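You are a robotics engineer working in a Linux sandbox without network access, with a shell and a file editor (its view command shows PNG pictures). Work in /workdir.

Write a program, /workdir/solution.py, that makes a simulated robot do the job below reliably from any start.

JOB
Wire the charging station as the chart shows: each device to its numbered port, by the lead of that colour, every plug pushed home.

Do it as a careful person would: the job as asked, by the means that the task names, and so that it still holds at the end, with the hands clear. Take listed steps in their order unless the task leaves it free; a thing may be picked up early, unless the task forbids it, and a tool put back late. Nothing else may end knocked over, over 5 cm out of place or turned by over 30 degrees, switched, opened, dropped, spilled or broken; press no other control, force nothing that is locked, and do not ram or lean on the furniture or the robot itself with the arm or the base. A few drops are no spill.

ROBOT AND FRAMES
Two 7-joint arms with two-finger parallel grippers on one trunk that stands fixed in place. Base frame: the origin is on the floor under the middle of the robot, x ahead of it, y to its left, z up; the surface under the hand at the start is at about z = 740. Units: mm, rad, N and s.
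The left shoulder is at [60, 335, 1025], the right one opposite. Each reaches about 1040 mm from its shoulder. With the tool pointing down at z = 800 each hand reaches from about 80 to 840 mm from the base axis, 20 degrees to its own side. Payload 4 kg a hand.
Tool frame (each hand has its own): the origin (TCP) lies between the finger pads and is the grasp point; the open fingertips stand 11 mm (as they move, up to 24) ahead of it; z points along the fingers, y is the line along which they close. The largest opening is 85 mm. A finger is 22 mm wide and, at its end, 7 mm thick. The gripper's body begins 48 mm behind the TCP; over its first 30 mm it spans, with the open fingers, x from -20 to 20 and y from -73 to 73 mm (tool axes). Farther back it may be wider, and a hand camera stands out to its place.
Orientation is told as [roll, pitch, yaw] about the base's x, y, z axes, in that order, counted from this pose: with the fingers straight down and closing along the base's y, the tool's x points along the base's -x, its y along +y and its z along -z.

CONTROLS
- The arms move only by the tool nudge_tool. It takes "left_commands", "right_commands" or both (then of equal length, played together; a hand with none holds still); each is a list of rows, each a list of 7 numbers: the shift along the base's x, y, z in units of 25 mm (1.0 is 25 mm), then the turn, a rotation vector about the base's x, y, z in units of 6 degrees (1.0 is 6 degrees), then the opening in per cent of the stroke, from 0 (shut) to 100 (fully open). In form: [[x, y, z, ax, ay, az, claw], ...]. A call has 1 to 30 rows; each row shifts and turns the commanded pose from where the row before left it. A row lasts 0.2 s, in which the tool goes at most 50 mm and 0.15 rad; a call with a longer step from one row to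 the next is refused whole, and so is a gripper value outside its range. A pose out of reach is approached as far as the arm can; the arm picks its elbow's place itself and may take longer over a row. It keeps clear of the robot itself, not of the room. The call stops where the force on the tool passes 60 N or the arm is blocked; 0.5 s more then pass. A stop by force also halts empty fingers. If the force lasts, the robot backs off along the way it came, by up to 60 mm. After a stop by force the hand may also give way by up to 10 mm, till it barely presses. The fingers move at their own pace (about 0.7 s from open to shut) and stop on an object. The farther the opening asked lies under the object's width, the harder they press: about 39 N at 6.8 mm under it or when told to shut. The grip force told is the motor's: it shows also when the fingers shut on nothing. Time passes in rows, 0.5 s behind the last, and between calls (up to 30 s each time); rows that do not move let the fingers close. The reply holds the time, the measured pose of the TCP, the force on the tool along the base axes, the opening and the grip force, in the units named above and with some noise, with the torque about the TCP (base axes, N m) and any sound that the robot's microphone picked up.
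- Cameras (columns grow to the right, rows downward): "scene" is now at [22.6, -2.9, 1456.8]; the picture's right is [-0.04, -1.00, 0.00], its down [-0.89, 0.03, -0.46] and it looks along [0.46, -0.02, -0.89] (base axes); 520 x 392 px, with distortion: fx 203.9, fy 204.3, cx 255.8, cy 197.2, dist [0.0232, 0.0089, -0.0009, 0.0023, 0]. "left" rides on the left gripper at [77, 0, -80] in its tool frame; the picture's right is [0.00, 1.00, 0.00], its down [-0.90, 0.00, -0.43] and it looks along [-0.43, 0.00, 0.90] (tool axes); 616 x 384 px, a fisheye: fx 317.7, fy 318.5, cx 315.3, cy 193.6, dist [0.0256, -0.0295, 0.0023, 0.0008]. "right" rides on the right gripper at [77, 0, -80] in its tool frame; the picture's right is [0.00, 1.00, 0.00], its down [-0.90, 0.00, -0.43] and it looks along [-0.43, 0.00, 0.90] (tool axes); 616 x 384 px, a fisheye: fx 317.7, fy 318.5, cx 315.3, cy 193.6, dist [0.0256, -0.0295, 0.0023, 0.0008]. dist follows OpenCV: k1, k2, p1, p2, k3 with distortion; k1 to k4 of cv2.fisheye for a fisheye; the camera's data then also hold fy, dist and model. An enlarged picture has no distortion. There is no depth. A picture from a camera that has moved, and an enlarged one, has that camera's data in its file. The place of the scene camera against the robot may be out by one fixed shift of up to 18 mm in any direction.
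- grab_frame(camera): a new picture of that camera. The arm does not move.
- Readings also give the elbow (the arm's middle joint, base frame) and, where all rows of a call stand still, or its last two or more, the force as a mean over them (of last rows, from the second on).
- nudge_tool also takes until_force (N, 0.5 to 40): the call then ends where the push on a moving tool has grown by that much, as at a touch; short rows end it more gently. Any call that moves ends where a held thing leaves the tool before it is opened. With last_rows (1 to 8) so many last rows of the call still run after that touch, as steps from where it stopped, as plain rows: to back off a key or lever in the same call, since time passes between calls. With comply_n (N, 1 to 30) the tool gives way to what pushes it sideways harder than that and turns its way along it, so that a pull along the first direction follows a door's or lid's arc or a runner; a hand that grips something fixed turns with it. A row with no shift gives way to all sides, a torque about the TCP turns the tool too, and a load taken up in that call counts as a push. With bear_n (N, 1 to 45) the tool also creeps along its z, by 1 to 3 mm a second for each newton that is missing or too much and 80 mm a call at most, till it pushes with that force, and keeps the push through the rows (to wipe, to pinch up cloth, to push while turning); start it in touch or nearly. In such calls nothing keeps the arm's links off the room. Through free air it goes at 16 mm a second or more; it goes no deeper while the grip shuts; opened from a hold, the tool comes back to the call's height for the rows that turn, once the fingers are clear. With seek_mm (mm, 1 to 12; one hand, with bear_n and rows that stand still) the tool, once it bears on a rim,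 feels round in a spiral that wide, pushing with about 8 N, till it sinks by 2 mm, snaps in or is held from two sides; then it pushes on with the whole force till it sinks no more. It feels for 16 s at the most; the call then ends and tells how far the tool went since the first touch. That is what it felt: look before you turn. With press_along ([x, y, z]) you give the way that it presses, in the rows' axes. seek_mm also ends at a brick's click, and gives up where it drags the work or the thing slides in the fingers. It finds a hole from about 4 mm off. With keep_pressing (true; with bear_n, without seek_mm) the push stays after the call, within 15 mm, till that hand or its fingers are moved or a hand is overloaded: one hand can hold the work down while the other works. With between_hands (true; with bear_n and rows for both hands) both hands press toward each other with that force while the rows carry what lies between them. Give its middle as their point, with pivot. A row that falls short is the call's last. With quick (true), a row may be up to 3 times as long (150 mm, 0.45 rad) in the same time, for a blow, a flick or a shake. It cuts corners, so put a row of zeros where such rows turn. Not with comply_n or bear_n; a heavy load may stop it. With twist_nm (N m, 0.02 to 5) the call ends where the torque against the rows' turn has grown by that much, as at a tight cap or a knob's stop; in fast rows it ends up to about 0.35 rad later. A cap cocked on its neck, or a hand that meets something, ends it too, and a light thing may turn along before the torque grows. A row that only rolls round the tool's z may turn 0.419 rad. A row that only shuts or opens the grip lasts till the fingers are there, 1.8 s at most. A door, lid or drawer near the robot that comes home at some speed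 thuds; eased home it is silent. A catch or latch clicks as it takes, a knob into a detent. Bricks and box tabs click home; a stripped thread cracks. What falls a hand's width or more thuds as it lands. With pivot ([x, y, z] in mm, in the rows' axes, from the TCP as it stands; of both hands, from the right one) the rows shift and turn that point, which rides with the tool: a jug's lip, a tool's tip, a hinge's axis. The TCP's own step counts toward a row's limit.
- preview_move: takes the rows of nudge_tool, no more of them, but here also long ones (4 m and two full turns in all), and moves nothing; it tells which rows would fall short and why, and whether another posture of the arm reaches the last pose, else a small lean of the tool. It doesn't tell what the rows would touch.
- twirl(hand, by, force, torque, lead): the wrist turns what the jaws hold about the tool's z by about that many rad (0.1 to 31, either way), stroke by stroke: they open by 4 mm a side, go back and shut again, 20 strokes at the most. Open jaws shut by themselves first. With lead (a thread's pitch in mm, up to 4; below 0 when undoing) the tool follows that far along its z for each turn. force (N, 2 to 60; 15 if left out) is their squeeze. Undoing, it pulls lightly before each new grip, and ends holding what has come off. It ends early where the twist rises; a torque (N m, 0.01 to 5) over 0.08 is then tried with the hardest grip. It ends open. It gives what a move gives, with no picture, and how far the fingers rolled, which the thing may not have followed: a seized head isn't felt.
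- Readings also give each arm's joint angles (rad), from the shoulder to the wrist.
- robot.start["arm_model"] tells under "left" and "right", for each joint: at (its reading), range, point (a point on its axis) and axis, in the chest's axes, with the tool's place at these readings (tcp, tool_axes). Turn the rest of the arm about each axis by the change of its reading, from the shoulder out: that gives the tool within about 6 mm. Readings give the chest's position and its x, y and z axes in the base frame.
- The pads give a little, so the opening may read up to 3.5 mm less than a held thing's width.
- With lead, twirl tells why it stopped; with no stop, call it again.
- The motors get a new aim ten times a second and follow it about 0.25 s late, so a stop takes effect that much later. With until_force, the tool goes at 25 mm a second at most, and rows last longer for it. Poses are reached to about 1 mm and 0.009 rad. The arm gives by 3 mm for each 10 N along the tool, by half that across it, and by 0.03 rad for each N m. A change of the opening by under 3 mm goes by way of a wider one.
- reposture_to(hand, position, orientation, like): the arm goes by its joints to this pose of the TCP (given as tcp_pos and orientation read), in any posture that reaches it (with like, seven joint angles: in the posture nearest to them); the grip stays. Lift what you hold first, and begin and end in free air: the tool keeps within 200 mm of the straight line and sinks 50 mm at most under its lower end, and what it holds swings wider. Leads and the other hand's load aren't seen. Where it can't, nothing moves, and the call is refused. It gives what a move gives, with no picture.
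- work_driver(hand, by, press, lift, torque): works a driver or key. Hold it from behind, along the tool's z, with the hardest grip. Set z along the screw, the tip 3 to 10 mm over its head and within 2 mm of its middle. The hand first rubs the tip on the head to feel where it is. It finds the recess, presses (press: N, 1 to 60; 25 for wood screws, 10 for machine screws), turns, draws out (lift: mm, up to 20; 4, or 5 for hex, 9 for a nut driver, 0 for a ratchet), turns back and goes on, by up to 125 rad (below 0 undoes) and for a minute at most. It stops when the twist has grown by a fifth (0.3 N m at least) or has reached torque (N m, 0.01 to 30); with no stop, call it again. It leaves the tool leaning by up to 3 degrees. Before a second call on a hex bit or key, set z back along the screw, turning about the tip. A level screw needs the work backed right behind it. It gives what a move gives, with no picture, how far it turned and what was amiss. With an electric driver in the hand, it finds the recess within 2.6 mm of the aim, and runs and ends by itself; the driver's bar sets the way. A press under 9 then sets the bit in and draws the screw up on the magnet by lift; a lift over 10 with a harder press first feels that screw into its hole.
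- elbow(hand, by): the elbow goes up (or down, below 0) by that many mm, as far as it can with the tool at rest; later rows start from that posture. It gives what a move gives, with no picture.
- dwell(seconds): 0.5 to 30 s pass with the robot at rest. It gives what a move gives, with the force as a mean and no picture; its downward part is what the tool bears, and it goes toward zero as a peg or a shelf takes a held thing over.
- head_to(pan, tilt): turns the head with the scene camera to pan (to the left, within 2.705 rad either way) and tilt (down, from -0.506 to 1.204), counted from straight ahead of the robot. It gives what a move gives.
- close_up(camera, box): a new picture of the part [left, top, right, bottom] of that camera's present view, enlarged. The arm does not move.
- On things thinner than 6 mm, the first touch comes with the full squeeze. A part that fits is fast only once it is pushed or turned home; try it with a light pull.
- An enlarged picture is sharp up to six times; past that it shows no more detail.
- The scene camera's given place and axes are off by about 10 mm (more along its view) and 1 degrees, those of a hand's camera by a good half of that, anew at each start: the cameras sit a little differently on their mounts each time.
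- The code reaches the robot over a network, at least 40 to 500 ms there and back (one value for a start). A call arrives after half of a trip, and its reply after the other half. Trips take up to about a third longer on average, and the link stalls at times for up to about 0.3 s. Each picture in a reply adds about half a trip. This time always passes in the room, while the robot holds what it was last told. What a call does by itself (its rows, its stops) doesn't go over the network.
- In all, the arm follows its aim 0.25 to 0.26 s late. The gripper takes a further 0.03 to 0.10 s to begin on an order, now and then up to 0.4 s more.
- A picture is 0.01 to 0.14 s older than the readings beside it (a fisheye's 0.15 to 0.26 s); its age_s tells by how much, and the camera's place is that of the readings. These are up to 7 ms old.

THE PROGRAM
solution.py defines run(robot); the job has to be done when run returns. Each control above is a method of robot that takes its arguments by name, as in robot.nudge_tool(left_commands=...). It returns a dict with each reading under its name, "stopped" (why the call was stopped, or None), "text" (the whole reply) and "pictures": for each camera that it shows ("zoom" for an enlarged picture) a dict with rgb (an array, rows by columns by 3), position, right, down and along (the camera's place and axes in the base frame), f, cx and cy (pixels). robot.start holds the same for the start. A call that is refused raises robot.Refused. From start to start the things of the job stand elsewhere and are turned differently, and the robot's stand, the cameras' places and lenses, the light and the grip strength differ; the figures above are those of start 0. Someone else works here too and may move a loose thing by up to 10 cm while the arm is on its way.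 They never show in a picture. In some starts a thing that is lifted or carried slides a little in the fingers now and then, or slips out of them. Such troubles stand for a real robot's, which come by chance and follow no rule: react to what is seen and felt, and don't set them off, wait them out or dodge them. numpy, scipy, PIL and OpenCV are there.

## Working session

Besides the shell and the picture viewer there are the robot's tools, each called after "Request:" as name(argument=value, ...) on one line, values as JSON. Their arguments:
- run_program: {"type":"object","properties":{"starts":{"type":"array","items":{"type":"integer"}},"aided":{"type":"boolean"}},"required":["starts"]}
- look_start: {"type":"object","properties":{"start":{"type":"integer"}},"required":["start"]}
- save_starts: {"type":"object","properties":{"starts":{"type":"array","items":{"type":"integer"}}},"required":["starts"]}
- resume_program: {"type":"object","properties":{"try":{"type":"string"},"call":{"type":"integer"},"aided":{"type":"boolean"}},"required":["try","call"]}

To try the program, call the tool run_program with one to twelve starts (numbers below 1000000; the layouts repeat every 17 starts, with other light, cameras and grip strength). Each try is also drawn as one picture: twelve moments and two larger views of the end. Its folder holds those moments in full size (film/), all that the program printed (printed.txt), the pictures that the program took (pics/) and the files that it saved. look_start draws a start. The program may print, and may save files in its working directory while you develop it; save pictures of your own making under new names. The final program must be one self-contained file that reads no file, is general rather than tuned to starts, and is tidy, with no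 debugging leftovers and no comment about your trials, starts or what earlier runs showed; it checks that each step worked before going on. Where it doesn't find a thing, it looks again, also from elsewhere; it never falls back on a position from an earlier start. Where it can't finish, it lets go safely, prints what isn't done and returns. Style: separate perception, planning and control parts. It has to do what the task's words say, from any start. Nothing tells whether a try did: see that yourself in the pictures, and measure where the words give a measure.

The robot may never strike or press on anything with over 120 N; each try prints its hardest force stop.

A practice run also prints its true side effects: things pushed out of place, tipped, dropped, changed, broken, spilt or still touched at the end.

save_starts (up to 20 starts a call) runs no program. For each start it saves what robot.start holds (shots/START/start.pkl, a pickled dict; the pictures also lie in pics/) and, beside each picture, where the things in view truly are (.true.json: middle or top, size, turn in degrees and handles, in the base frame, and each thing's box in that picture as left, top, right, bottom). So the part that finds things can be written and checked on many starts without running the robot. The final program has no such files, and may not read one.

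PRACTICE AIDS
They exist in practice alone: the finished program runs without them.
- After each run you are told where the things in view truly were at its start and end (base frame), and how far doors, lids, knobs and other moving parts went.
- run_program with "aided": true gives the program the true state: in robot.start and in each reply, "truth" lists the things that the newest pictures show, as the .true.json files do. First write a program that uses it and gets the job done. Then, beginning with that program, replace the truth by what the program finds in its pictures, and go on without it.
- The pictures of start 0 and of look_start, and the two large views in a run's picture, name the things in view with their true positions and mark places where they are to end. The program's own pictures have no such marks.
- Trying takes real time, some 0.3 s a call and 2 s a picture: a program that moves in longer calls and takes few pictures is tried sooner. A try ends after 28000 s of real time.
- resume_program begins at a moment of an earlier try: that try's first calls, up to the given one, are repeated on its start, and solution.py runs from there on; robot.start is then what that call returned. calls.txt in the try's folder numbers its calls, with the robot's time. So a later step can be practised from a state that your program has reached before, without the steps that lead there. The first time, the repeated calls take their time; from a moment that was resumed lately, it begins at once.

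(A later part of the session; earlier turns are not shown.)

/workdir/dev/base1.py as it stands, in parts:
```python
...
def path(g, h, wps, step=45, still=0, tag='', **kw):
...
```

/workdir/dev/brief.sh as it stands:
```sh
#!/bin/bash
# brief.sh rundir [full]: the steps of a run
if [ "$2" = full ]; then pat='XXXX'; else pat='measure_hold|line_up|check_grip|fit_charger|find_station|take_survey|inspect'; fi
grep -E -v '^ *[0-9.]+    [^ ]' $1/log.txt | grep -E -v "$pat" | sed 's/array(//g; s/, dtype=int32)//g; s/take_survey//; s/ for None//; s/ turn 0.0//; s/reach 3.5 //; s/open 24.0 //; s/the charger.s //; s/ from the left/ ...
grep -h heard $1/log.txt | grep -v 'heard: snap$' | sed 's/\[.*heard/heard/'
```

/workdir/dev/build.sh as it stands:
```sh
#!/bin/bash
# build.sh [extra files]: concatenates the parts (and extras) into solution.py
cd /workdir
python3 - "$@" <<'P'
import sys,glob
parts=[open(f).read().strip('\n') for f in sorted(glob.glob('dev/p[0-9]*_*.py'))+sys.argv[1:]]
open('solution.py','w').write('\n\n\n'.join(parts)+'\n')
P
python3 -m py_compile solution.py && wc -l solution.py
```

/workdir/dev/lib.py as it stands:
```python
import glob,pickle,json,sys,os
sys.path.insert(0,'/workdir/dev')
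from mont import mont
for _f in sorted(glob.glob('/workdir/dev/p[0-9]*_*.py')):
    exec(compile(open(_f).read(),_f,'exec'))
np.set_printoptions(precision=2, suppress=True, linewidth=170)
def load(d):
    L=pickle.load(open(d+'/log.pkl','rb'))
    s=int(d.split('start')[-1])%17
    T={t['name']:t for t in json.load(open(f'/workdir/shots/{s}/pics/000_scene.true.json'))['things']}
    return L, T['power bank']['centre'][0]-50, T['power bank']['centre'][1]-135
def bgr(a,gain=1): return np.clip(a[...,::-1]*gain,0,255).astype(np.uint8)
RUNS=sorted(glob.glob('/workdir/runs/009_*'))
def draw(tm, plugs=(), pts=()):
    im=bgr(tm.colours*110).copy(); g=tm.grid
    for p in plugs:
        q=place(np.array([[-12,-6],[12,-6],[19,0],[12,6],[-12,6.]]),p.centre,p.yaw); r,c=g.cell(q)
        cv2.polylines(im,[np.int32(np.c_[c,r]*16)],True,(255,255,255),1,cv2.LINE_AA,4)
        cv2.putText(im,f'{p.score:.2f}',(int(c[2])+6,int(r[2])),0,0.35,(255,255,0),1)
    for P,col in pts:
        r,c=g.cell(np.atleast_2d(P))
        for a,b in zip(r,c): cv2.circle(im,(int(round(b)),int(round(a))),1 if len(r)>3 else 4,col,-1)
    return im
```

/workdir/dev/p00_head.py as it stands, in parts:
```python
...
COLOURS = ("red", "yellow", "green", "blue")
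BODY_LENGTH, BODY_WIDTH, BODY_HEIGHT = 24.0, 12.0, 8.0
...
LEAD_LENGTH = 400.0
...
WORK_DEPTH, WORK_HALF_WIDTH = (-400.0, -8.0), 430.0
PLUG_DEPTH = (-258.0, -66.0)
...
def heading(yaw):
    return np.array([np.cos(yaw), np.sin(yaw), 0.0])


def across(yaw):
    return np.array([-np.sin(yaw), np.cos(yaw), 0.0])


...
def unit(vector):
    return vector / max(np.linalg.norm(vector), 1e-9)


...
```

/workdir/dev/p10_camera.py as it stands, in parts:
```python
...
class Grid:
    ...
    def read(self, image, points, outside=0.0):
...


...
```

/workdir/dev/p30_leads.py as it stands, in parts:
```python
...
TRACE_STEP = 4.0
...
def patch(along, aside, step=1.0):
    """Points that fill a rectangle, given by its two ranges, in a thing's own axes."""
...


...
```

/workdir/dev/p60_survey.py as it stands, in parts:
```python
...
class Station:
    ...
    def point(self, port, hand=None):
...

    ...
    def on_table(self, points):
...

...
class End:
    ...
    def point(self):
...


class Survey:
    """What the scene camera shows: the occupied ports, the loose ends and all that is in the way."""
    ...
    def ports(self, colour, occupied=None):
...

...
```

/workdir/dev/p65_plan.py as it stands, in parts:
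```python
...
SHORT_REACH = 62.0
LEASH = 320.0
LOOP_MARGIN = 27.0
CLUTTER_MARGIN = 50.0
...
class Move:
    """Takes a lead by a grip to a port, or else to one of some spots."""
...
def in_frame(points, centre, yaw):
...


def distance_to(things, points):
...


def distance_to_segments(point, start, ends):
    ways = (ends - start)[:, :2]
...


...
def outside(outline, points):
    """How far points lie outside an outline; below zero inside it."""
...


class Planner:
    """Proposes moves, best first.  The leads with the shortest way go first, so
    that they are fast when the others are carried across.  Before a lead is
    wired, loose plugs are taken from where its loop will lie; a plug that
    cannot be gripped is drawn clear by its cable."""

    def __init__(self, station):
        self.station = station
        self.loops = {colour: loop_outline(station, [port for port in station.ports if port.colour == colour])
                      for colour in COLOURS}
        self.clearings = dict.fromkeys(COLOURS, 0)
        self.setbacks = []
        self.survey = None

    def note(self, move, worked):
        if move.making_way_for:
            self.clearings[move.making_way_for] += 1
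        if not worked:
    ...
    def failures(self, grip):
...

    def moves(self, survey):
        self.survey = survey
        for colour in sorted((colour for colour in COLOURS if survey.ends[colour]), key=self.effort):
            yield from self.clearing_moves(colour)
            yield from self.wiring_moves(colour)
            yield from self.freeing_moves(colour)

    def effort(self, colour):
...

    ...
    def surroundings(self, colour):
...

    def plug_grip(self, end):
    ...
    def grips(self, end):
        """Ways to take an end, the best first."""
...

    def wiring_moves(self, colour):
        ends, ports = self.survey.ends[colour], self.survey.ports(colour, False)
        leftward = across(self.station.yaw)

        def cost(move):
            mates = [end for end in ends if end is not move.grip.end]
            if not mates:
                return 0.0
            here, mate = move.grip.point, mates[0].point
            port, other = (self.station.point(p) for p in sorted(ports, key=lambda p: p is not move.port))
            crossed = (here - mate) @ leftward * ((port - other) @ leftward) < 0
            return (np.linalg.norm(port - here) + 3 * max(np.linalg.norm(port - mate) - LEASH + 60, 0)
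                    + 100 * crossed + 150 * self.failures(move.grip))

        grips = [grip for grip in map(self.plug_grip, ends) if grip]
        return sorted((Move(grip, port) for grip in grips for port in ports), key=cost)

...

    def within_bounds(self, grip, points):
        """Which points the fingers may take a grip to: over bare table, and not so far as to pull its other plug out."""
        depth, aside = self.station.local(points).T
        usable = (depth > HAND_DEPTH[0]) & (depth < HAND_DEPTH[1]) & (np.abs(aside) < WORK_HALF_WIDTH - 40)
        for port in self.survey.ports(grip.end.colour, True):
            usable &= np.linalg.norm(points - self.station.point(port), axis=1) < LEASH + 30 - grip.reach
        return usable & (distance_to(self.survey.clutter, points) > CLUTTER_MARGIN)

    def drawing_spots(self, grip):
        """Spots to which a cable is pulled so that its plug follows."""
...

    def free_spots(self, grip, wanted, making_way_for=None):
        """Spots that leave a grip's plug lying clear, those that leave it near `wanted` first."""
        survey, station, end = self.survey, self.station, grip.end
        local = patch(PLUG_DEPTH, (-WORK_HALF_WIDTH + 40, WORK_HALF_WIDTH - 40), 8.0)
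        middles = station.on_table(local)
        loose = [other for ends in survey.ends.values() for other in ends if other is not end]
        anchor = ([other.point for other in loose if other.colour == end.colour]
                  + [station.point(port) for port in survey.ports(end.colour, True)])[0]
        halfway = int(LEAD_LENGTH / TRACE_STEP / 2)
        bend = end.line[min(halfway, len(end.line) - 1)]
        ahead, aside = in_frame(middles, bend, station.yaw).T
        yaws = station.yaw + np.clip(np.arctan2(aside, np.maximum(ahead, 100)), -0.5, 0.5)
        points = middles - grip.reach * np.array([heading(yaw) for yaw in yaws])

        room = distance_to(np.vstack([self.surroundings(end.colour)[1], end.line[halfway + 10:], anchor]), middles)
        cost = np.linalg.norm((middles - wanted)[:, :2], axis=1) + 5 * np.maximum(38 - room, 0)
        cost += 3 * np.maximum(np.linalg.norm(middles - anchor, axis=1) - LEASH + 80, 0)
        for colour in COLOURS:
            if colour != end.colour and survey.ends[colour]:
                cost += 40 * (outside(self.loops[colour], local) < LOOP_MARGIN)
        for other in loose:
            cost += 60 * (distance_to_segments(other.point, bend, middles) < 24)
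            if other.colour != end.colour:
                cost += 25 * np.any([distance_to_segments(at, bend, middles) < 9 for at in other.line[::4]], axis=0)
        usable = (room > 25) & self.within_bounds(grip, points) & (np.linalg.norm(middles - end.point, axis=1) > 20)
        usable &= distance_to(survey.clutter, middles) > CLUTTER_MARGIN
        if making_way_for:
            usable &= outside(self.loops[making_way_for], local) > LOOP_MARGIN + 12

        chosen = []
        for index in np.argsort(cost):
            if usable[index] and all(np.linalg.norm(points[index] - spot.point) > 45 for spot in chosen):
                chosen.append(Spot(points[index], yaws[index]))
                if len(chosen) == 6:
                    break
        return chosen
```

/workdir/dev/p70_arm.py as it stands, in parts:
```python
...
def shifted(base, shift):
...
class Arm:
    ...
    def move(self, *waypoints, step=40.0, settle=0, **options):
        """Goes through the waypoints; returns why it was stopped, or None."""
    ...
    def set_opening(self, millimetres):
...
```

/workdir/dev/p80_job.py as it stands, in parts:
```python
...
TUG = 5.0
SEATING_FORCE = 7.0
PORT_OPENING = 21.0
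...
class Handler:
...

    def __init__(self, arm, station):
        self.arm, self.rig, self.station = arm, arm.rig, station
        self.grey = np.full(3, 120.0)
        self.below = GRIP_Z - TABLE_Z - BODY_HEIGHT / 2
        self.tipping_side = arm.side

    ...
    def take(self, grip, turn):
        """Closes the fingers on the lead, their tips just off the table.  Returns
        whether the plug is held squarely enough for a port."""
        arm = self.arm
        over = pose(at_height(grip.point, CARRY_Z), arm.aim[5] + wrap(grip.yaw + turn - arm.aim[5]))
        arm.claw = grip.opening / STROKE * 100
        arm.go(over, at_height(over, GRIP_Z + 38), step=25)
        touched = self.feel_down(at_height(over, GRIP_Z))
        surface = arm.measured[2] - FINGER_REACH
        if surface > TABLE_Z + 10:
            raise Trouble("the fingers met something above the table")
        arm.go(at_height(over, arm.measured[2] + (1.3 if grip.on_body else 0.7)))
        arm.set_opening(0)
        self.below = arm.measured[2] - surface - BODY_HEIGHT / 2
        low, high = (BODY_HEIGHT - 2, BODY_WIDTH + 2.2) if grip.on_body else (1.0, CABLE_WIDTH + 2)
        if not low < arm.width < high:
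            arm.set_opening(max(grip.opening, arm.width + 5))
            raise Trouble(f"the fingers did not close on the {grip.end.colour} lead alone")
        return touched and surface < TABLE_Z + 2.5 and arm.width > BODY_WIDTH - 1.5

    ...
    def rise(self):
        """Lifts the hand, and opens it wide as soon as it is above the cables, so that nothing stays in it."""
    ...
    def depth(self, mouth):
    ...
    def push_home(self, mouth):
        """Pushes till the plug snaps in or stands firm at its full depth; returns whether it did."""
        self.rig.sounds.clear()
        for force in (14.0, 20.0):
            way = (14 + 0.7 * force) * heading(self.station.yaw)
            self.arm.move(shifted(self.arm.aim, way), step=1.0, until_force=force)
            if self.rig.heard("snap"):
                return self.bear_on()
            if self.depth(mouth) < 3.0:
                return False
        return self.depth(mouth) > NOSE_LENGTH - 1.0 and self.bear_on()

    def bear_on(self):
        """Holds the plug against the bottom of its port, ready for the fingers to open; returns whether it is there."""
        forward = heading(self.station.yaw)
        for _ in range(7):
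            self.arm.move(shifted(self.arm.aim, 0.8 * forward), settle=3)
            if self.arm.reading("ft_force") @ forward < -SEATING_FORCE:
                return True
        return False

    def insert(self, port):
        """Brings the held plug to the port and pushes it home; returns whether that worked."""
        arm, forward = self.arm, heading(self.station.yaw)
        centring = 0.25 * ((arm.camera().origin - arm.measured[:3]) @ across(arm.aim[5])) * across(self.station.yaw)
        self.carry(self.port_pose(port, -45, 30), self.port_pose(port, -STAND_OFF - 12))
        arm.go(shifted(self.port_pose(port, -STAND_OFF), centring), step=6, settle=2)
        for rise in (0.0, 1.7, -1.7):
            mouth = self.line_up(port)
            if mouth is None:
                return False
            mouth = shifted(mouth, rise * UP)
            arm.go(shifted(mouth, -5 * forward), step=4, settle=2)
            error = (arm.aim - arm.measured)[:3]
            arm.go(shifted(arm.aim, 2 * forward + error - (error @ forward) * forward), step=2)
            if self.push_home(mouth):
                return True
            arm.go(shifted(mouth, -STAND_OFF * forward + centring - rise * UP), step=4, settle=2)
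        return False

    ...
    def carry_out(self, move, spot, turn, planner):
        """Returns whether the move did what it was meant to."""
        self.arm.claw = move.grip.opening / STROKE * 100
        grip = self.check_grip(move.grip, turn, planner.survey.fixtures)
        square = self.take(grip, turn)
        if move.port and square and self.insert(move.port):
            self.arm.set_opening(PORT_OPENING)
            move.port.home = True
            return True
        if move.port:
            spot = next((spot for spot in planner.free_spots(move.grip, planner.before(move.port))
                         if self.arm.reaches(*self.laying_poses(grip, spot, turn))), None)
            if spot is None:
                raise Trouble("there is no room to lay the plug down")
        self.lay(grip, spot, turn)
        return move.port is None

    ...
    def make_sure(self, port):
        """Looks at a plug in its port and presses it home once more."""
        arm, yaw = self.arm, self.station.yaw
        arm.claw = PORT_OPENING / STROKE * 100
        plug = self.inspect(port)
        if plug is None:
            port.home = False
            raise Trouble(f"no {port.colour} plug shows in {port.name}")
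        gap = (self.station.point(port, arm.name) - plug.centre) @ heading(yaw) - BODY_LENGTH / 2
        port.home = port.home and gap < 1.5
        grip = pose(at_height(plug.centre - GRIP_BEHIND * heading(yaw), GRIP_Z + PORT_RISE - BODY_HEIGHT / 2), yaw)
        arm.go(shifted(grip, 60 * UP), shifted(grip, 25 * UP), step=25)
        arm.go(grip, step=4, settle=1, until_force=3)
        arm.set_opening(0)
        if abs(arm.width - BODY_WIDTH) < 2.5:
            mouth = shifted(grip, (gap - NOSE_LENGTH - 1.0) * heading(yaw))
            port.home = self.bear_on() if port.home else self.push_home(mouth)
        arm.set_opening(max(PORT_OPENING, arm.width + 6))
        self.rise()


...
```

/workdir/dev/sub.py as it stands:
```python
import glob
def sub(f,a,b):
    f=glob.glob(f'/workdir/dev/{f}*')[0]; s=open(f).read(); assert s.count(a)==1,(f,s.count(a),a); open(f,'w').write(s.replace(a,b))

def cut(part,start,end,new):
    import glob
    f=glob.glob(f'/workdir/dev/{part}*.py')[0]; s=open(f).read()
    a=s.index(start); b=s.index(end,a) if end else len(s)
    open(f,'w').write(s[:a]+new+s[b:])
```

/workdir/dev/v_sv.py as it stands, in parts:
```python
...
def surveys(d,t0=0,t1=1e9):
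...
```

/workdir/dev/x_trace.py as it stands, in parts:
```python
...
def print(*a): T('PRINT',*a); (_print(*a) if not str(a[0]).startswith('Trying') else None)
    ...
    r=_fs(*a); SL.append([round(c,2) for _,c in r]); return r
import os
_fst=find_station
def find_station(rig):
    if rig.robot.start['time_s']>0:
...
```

View /workdir/tmp/a.png

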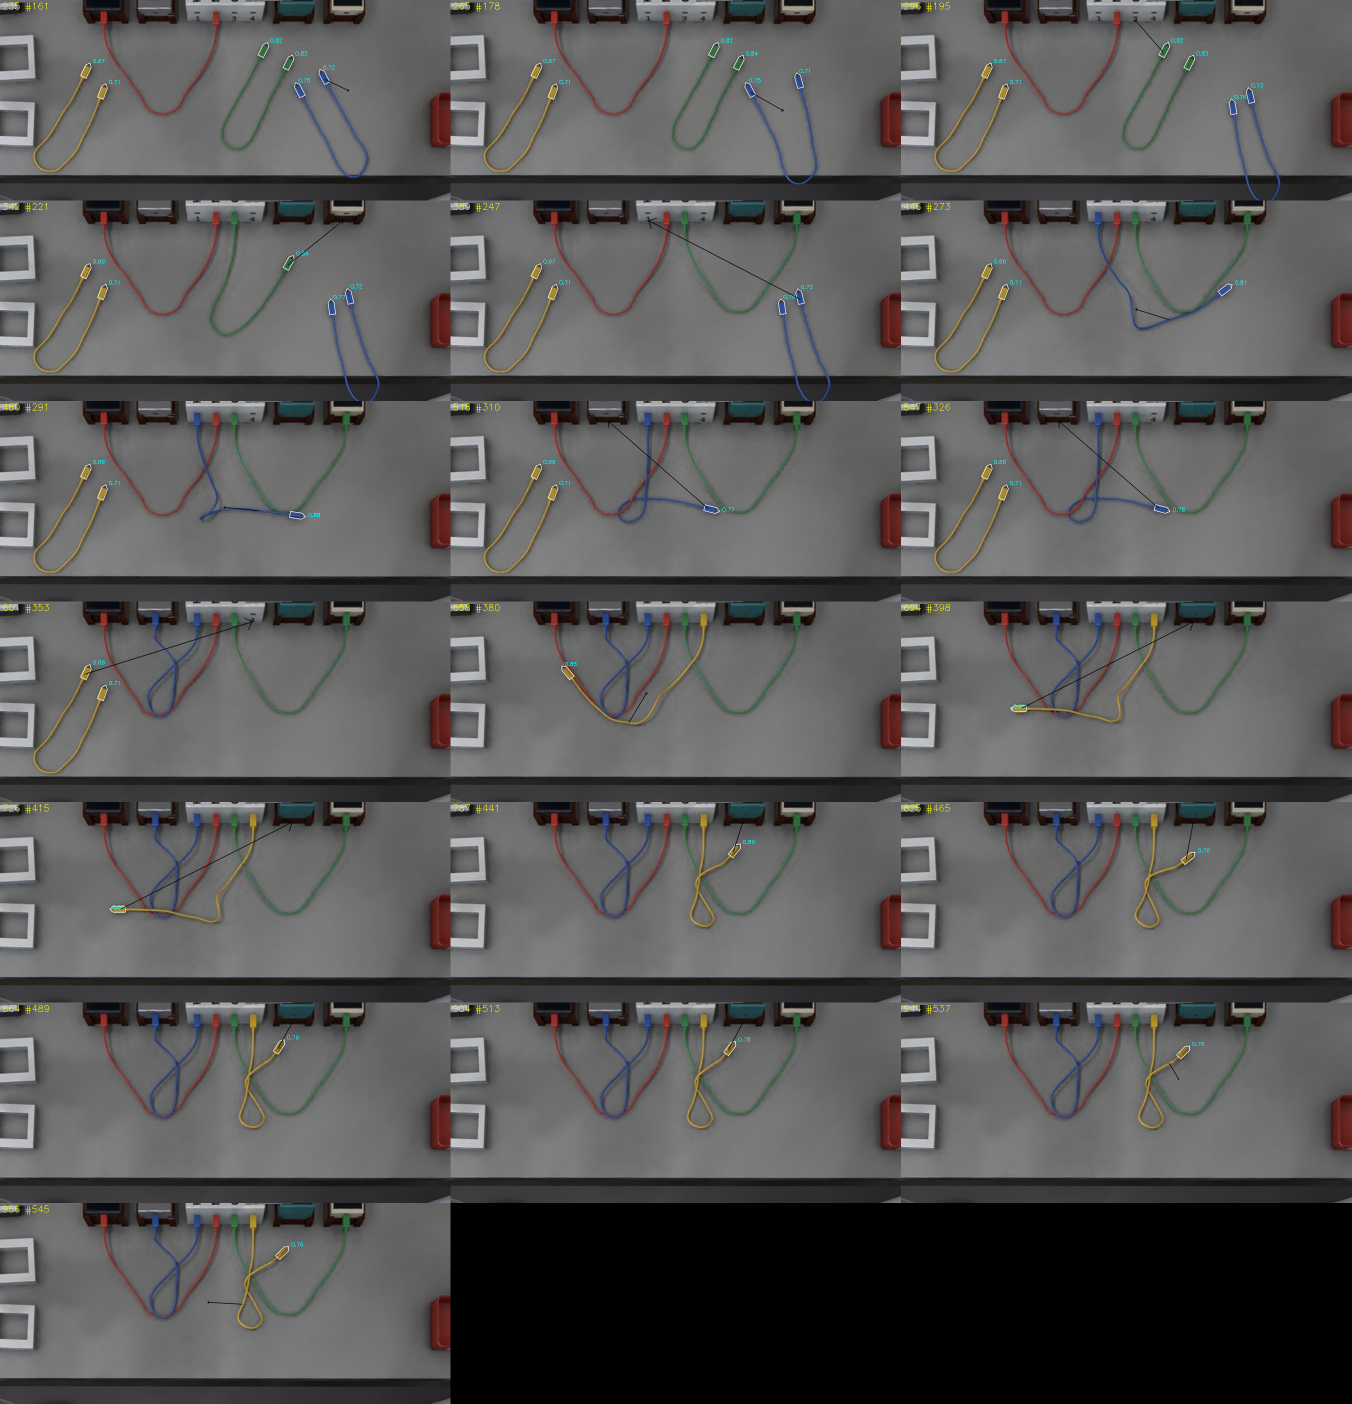

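```bash
cd /workdir; dev/brief.sh runs/016_start2 | head -24 | cut -c1-120; python3 dev/v_sv.py runs/016_start2 200 800 0.5 3
```

```text
  71.0 right blue [-154 -190] -> ([-181, -213], -0.29) for green
 104.6 right blue [-153 -135] -> ([-237, -142], -0.12) for green
 139.0 left green [-67  -3] -> port 3
 188.4 right green [-36 -63] -> device 4
 239.7 left yellow [-77 255] -> ([-93, 269], 0.28) for red
 271.1 left yellow [-71 199] -> ([-93, 308], 0.5) for red
 305.9 left red [-94  87] -> port 2
 336.7 depth 4.02
 356.8 left red [-84 146] -> device 1
 403.3 left blue [-204 -204] -> port 1
 443.7 depth 3.98
 463.4 right blue [-102  -27] -> ([-117, 133], 0.5)
 470.1 PRINT Trying again: there is no room for the fingers at the blue lead.
 476.9 right blue [-102  -27] -> ([-117, 133], 0.5)
 483.7 PRINT Trying again: there is no room for the fingers at the blue lead.
 491.1 left blue [-112    1] reach 35.0 open 14.0 -> ([-144, 24], -0.5)
 528.2 left blue [-110    6] reach 35.0 open 14.0 -> ([-152, 24], -0.5)
 565.7 left blue [-118    7] reach 35.0 open 14.0 -> ([-152, 24], -0.5)
 605.7 right blue [-124   11] reach 35.0 open 14.0 -> ([-152, 24], -0.5)
 643.0 right blue [-127   13] reach 35.0 open 14.0 -> ([-168, 32], -0.5)
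 680.6 right blue [-137   11] reach 35.0 open 14.0 -> ([-168, 32], -0.5)
 718.8 right blue [-140   14] reach 35.0 open 14.0 -> ([-176, 40], -0.5)
 757.2 left blue [-146   16] reach 35.0 open 14.0 -> ([-176, 40], -0.5)
 793.6 left blue [-143   15] reach 35.0 open 14.0 -> ([-176, 40], -0.5)
```

View /workdir/tmp/a.png

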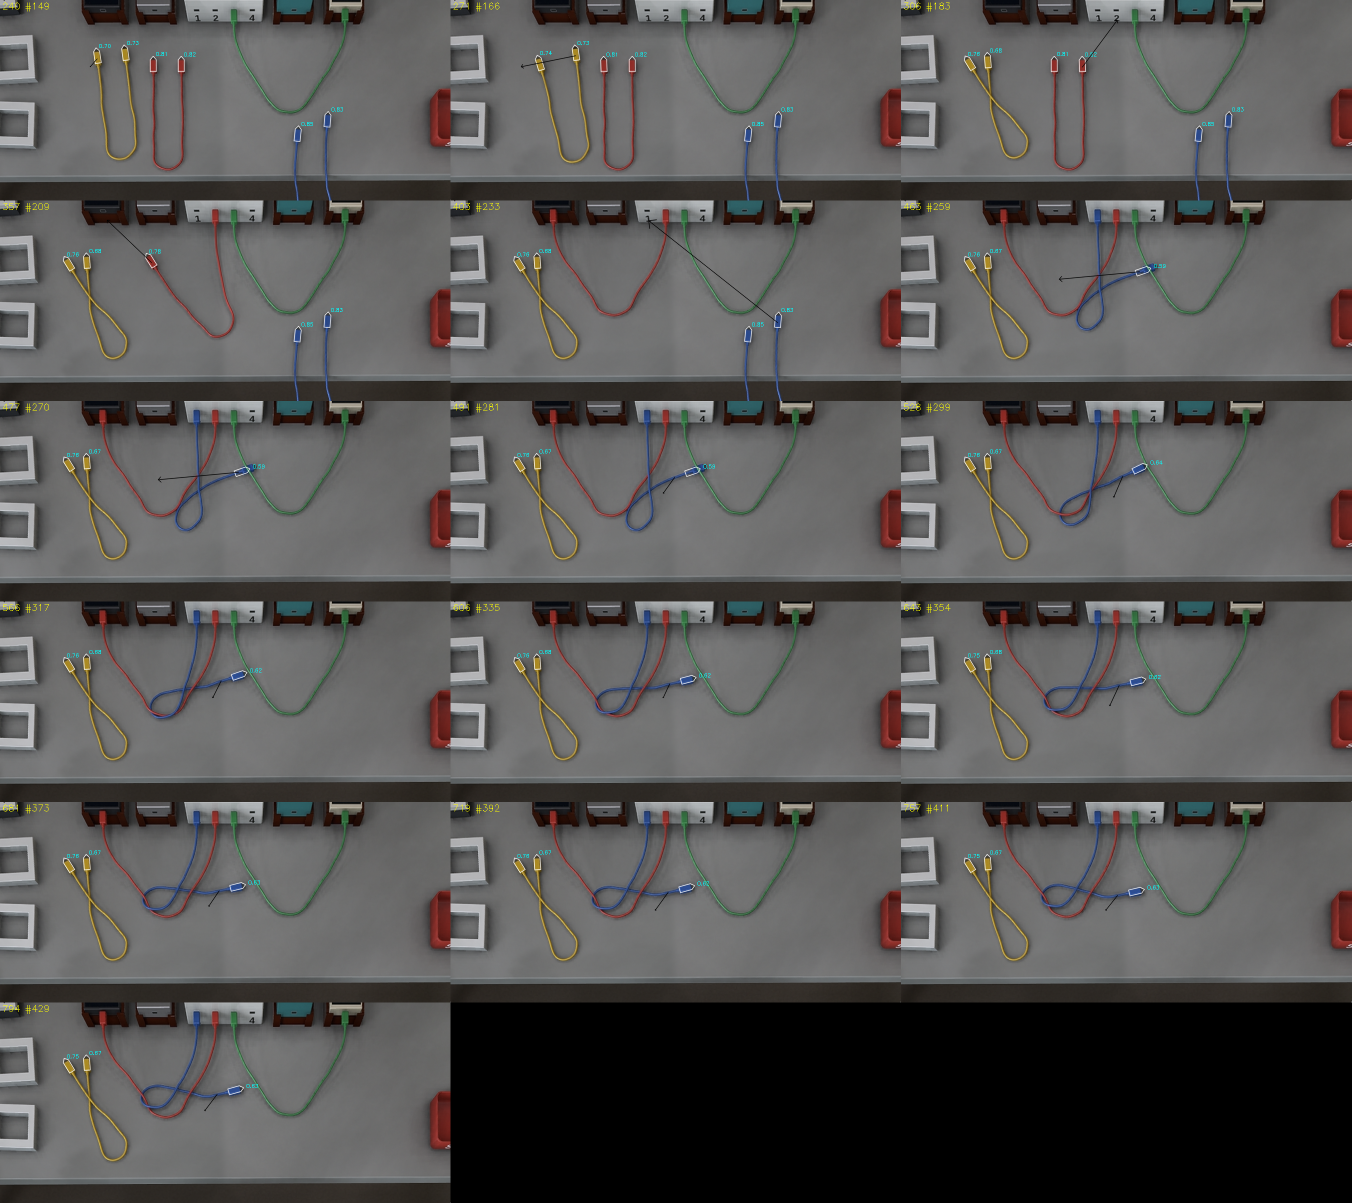

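```bash
cd /workdir; cat > tmp/ed.py <<'E'
import sys; sys.path.insert(0,'/workdir/dev')
from sub import sub,cut
sub('p65','LEASH = 320.0','LEASH = 300.0')
cut('p65','class Planner:','    def __init__','''class Planner:
    """Proposes moves, best first.

    The leads with the shortest way go first, so that they are fast when the
    others cross them.  Before a lead is wired, loose plugs are taken from where
    its loop will lie.  No plug passes its mate, which would twist the lead, or
    goes so far as to drag it: a lead with a long way goes in stages.  A plug
    that cannot be gripped is drawn clear by its cable."""

''')
cut('p65','    def wiring_moves','    def within_bounds','''    def anchor(self, end):
        """Where the other end of a lead is."""
        return ([other.point for other in self.survey.ends[end.colour] if other is not end]
                + [self.station.point(port) for port in self.survey.ports(end.colour, True)])[0]

    def port_for(self, end):
        """The free port on the end's own side of its lead."""
        leftward = across(self.station.yaw)
        side = (end.point - self.anchor(end)) @ leftward
        return max(self.survey.ports(end.colour, False), key=lambda port: side * port.offset @ leftward)

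    def kept_apart(self, end, points):
        """How far points lie to the end's own side of its mate."""
        port = self.port_for(end)
        other = next(other for other in self.survey.ports(end.colour) if other is not port)
        return (points - self.anchor(end)) @ unit(port.offset - other.offset)

    def wiring_moves(self, colour):
        moves = []
        for end in self.survey.ends[colour]:
            grip, port = self.plug_grip(end), self.port_for(end)
            seat = self.station.point(port) - BODY_LENGTH / 2 * heading(self.station.yaw)
            span = np.linalg.norm(seat - self.anchor(end))
            if grip and span < LEASH and self.kept_apart(end, seat) > 15:
                moves.append((span + 150 * self.failures(grip), Move(grip, port)))
        return [move for _, move in sorted(moves, key=lambda entry: entry[0])]

    def staging_moves(self, colour):
        """Moves that lay a plug nearer to its port, or turn it so that the hand there can take it."""
        moves = []
        for end in self.survey.ends[colour]:
            grip, wanted = self.plug_grip(end), self.before(self.port_for(end))
            spots = self.free_spots(grip, wanted) if grip else []
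            if spots:
                gain = np.linalg.norm((grip.point - wanted)[:2]) - np.linalg.norm((spots[0].point - wanted)[:2])
                moves.append((gain, Move(grip, spots=spots)))
        blocked = len(moves) < len(self.survey.ends[colour])
        return [move for gain, move in sorted(moves, key=lambda entry: -entry[0]) if gain > 40 or not blocked]

    def freeing_moves(self, colour):
        """Moves that take a plug by its cable to where it can be gripped."""
        moves = []
        for end in self.survey.ends[colour]:
            wanted = 0.6 * end.point + 0.4 * self.before(self.port_for(end))
            for grip in self.grips(end):
                if not grip.on_body:
                    spots = self.free_spots(grip, wanted) if grip.reach < SHORT_REACH else []
                    cost = grip.reach + 1000 * grip.crowded + 2000 * (self.plug_grip(end) is not None)
                    moves.append((cost, Move(grip, spots=spots or self.drawing_spots(grip))))
        return [move for _, move in sorted(moves, key=lambda entry: entry[0])]

    def before(self, port):
        return self.station.point(port) - 110 * heading(self.station.yaw)

''')
sub('p65','''            yield from self.wiring_moves(colour)
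''','''            yield from self.wiring_moves(colour)
            yield from self.staging_moves(colour)
''')
sub('p65','LEASH + 30 - grip.reach','LEASH + 50 - grip.reach')
cut('p65','    def free_spots','        chosen = []','''    def free_spots(self, grip, wanted, making_way_for=None):
        """Spots that leave a grip's plug lying clear, those that leave it near `wanted` first."""
        survey, station, end = self.survey, self.station, grip.end
        local = patch(PLUG_DEPTH, (-WORK_HALF_WIDTH + 40, WORK_HALF_WIDTH - 40), 8.0)
        middles = station.on_table(local)
        halfway = int(LEAD_LENGTH / TRACE_STEP / 2)
        bend = end.line[min(halfway, len(end.line) - 1)]
        ahead, aside = in_frame(middles, bend, station.yaw).T
        yaws = station.yaw + np.clip(np.arctan2(aside, np.maximum(ahead, 100)), -0.4, 0.4)
        headings = np.array([heading(yaw) for yaw in yaws])
        points = middles - grip.reach * headings

        things = np.vstack([self.surroundings(end.colour)[1], end.line[halfway + 20:], self.anchor(end)])
        room = distance_to(things, middles)
        cost = np.linalg.norm((middles - wanted)[:, :2], axis=1) + 5 * np.maximum(40 - room, 0)
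        cost += 2 * np.maximum(22 - distance_to(things, middles - 32 * headings), 0)
        cost += np.maximum(PLUG_DEPTH[0] + 60 - local[:, 0], 0)
        for colour in COLOURS:
            if colour != end.colour and survey.ends[colour]:
                cost += 40 * (outside(self.loops[colour], local) < LOOP_MARGIN)
        for other in (other for ends in survey.ends.values() for other in ends if other is not end):
            cost += 60 * (distance_to_segments(other.point, bend, middles) < 24)
            if other.colour != end.colour:
                cost += 25 * np.any([distance_to_segments(at, bend, middles) < 9 for at in other.line[::4]], axis=0)

        span = max(LEASH - 15, np.linalg.norm(end.point - self.anchor(end)) - 30)
        usable = (room > 27) & self.within_bounds(grip, points) & (np.linalg.norm(middles - end.point, axis=1) > 20)
        usable &= (np.linalg.norm(middles - self.anchor(end), axis=1) < span) & (self.kept_apart(end, middles) > 40)
        usable &= distance_to(survey.clutter, middles) > CLUTTER_MARGIN
        if making_way_for:
            usable &= outside(self.loops[making_way_for], local) > LOOP_MARGIN + 10

''')
sub('p80','for force in (14.0, 20.0):','for force in (16.0, 21.0):')
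sub('p80','self.depth(mouth) < 3.0','self.depth(mouth) < 2.5')
sub('p80','''        for _ in range(7):
            self.arm.move(shifted(self.arm.aim, 0.8 * forward), settle=3)''','''        for _ in range(6):
            self.arm.move(shifted(self.arm.aim, 1.5 * forward), settle=3)''')
sub('p80','SEATING_FORCE = 7.0','SEATING_FORCE = 6.0')
sub('p80','''    def insert(self, port):''','''    def release(self):
        """Opens the fingers while they bear on the plug, and then takes the push off."""
        held = self.arm.measured
        self.arm.set_opening(max(PORT_OPENING, self.arm.width + 6))
        self.arm.move(shifted(held, -heading(self.station.yaw)))

    def insert(self, port):''')
sub('p80','''            self.arm.set_opening(PORT_OPENING)
''','''            self.release()
''')
sub('p80','''        arm.set_opening(max(PORT_OPENING, arm.width + 6))
        self.rise()''','''        self.release()
        self.rise()''')
sub('p80','BODY_WIDTH + 2.2','BODY_WIDTH + 1.4')
s=open('/workdir/dev/x_trace.py').read()
s=s.replace("import os\n","import os\nMOST_STEPS=26\n")
open('/workdir/dev/x_trace.py','w').write(s)
E
python3 tmp/ed.py; dev/build.sh dev/x_trace.py; cat > tmp/t2.py <<'E'
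import sys,time; sys.path.insert(0,'/workdir/dev')
from v_sv import *
for d,ts in (('runs/016_start7',(59,90,388,600)),('runs/016_start2',(71,239,271,403,463)),('runs/013_start0',(65,102))):
  for e,st,views,ch in surveys(d):
    if int(e['t']) not in ts: continue
    sv=Survey(st,views); pl=Planner(st); t=time.process_time()
    ms=[]
    for m in pl.moves(sv):
        ms.append(m)
        if len(ms)==2: break
    print(d,e['t'],round(time.process_time()-t,1),{c:int(pl.effort(c)) for c in COLOURS if sv.ends[c]})
    for m in ms: print('   ',m.grip.end.colour,np.int32(st.local(m.grip.point)),m.grip.reach,m.grip.crowded,m.port and m.port.name,[np.int32(st.local(s.point)).tolist() for s in m.spots[:3]],m.making_way_for)
E
python3 tmp/t2.py
```

```text
1725 solution.py
runs/016_start7 59.9 0.5 {'red': 160, 'yellow': 434, 'green': 163, 'blue': 348}
    yellow [-80 246] 3.5 False None [[-77, 271], [-125, 255], [-117, 302]] red
    yellow [-103  195] 3.5 False None [[-197, 200], [-229, 168], [-261, 136]] red
runs/016_start7 90.3 0.2 {'red': 120, 'yellow': 446, 'green': 163, 'blue': 348}
    yellow [-103  195] 3.5 False None [[-173, 224], [-213, 192], [-237, 152]] red
    yellow [-132  207] 35.0 False None [[-202, 236], [-242, 204], [-154, 13]] red
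runs/016_start7 388.8 0.1 {'yellow': 356, 'blue': 325}
    blue [-178 -213] 3.5 False None [[-157, 30], [-117, -1], [-205, 30]] None
    blue [-157 -249] 3.5 False None [[-117, -255], [-181, -255], [-77, -278]] None
runs/016_start7 600.8 0.1 {'yellow': 356}
    yellow [-148  246] 3.5 False None [[-117, 1], [-165, 1], [-197, 33]] None
    yellow [-105  280] 3.5 False None [[-125, 287], [-77, 287], [-173, 303]] None
runs/016_start2 71.0 0.5 {'red': 200, 'yellow': 401, 'green': 176, 'blue': 337}
    blue [-154 -190] 3.5 False None [[-181, -213], [-141, -245], [-189, -261]] green
    blue [-152 -135] 3.5 False None [[-237, -143], [-205, 14], [-149, 22]] green
runs/016_start2 239.7 0.4 {'red': 160, 'yellow': 321, 'blue': 348}
    yellow [-77 255] 3.5 False None [[-93, 269], [-69, 309], [-141, 253]] red
    yellow [-71 199] 3.5 False None [[-197, 198], [-245, 198], [-173, 33]] red
runs/016_start2 271.1 0.2 {'red': 120, 'yellow': 329, 'blue': 348}
    yellow [-71 199] 3.5 False None [[-189, 206], [-229, 183], [-173, 33]] red
    yellow [-102  195] 35.0 False None [[-220, 200], [-268, 189], [-202, 45]] red
runs/016_start2 403.3 0.2 {'yellow': 388, 'blue': 268}
    blue [-233 -144] 3.5 False None [[-157, 30], [-197, 54], [-117, -1]] None
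    blue [-204 -204] 3.5 False None [[-181, -206], [-141, -230], [-229, -191]] None
runs/016_start2 463.4 0.1 {'yellow': 428, 'blue': -334}
    blue [-102  -27] 3.5 False device 2 from the left [] None
    blue [-102  -27] 3.5 False None [[-117, 133], [-77, 110], [-85, 165]] None
runs/013_start0 65.2 0.4 {'red': 195, 'yellow': 279, 'green': 201, 'blue': 441}
    yellow [-47 133] 3.5 False None [[-69, 269], [-125, 253], [-165, 229]] red
    yellow [-59  78] 3.5 False None [[-221, 41], [-253, 80], [-149, 1]] red
runs/013_start0 102.9 0.2 {'red': 155, 'yellow': 349, 'green': 201, 'blue': 401}
    yellow [-59  79] 3.5 False None [[-221, 41], [-237, 143], [-253, 80]] red
    yellow [-90  88] 35.0 False None [[-250, 53], [-260, 159], [-178, 13]] red
```

```bash
cd /workdir; ls; ls dev runs; wc -l dev/p*.py solution.py; cat dev/p00_head.py
```

```text
__pycache__
dev
pics
runs
shots
solution.py
start0
tmp
dev:
base0.py
base1.py
brief.sh
build.sh
exp_collect.py
exp_naive.py
lib.py
mont.py
ov.py
p00_head.py
p10_camera.py
p20_ports.py
p30_leads.py
p40_chart.py
p50_held.py
p60_survey.py
p65_plan.py
p70_arm.py
p80_job.py
sub.py
t_cal.py
t_cal2.py
t_chart.py
t_col.py
t_held.py
t_look.py
t_plan.py
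t_plug.py
t_top.py
t_x.py
v_log.py
v_sv.py
x_move.py
x_reach.py
x_trace.py

runs:
002_start1
003_start0
004_start0
005_start0
006_start0
007_start1
007_start13
007_start7
008_start1
008_start13
008_start7
009_start11
009_start14
009_start16
009_start2
009_start22
009_start3
009_start4
009_start6
010_start7
011_start14
011_start2
011_start22
011_start4
012_start14
013_start0
013_start14
013_start2
014_start14
015_start14
016_start14
016_start2
016_start5
016_start7
    76 dev/p00_head.py
    98 dev/p10_camera.py
   115 dev/p20_ports.py
   148 dev/p30_leads.py
   103 dev/p40_chart.py
    53 dev/p50_held.py
   103 dev/p60_survey.py
   299 dev/p65_plan.py
   144 dev/p70_arm.py
   512 dev/p80_job.py
  1725 solution.py
  3376 total
"""Wires the charging station as its chart shows.

Perception turns pictures into ports, plugs and cables; planning picks the next
move so that no lead is laid over a loose plug; control carries the moves out
and checks each one by sight, sound and feel.  Units: mm, rad, N.
"""
from dataclasses import dataclass, field, replace
from itertools import combinations

import cv2
import numpy as np
from scipy import ndimage
from scipy.optimize import least_squares, linear_sum_assignment, minimize
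from scipy.spatial import cKDTree
from scipy.spatial.transform import Rotation

# ----------------------------------------------------------------------------
# The robot and the shapes of the things
# ----------------------------------------------------------------------------

HANDS = ("left", "right")
SIDE = {"left": 1.0, "right": -1.0}
SHOULDER = {"left": np.array([60.0, 335.0]), "right": np.array([60.0, -335.0])}
TOOL_DOWN = np.diag([-1.0, 1.0, -1.0])
CAMERA_IN_TOOL = np.array([77.0, 0.0, -80.0])
CAMERA_AXES_IN_TOOL = np.array([[0.0, -0.9026, -0.4305], [1.0, 0.0, 0.0], [0.0, -0.4305, 0.9026]])
FINGER_REACH = 23.9
FINGER_WIDTH = 22.0
FINGER_THICKNESS = 7.0
STROKE = 85.0
WRIST_MIDDLE = np.radians(90)
PARK_POSITION, PARK_YAW = np.array([320.0, 540.0, 990.0]), 0.6
PARK_JOINTS = [-1.7, 0.6, -1.6, 1.9, 0.6, 1.3, 2.5]
UP = np.array([0.0, 0.0, 1.0])

TABLE_Z = 740.0
COLOURS = ("red", "yellow", "green", "blue")
BODY_LENGTH, BODY_WIDTH, BODY_HEIGHT = 24.0, 12.0, 8.0
BODY_ROUNDING = 0.65
NOSE_LENGTH = 7.0
CABLE_WIDTH = 4.0
LEAD_LENGTH = 400.0
PORT_SIZE = (9.0, 3.4)
PORT_RISE = 28.0
CHARGER_PORTS = 4
CHARGER_PITCH = 36.0
CHARGER_SIZE = (75.0, 150.0, 50.0)
CHART_BEHIND = 175.0
STATION_HALF_WIDTH = 290.0

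# From the ports' faces: the part of the table that is watched, where plugs are laid and where fingers may come down.
WORK_DEPTH, WORK_HALF_WIDTH = (-400.0, -8.0), 430.0
PLUG_DEPTH = (-258.0, -66.0)
HAND_DEPTH = (-298.0, -60.0)


def heading(yaw):
    return np.array([np.cos(yaw), np.sin(yaw), 0.0])


def across(yaw):
    return np.array([-np.sin(yaw), np.cos(yaw), 0.0])


def wrap(angle):
    return (angle + np.pi) % (2 * np.pi) - np.pi


def unit(vector):
    return vector / max(np.linalg.norm(vector), 1e-9)


def tool_axes(roll, pitch, yaw):
    return Rotation.from_euler("xyz", [roll, pitch, yaw]).as_matrix() @ TOOL_DOWN
```

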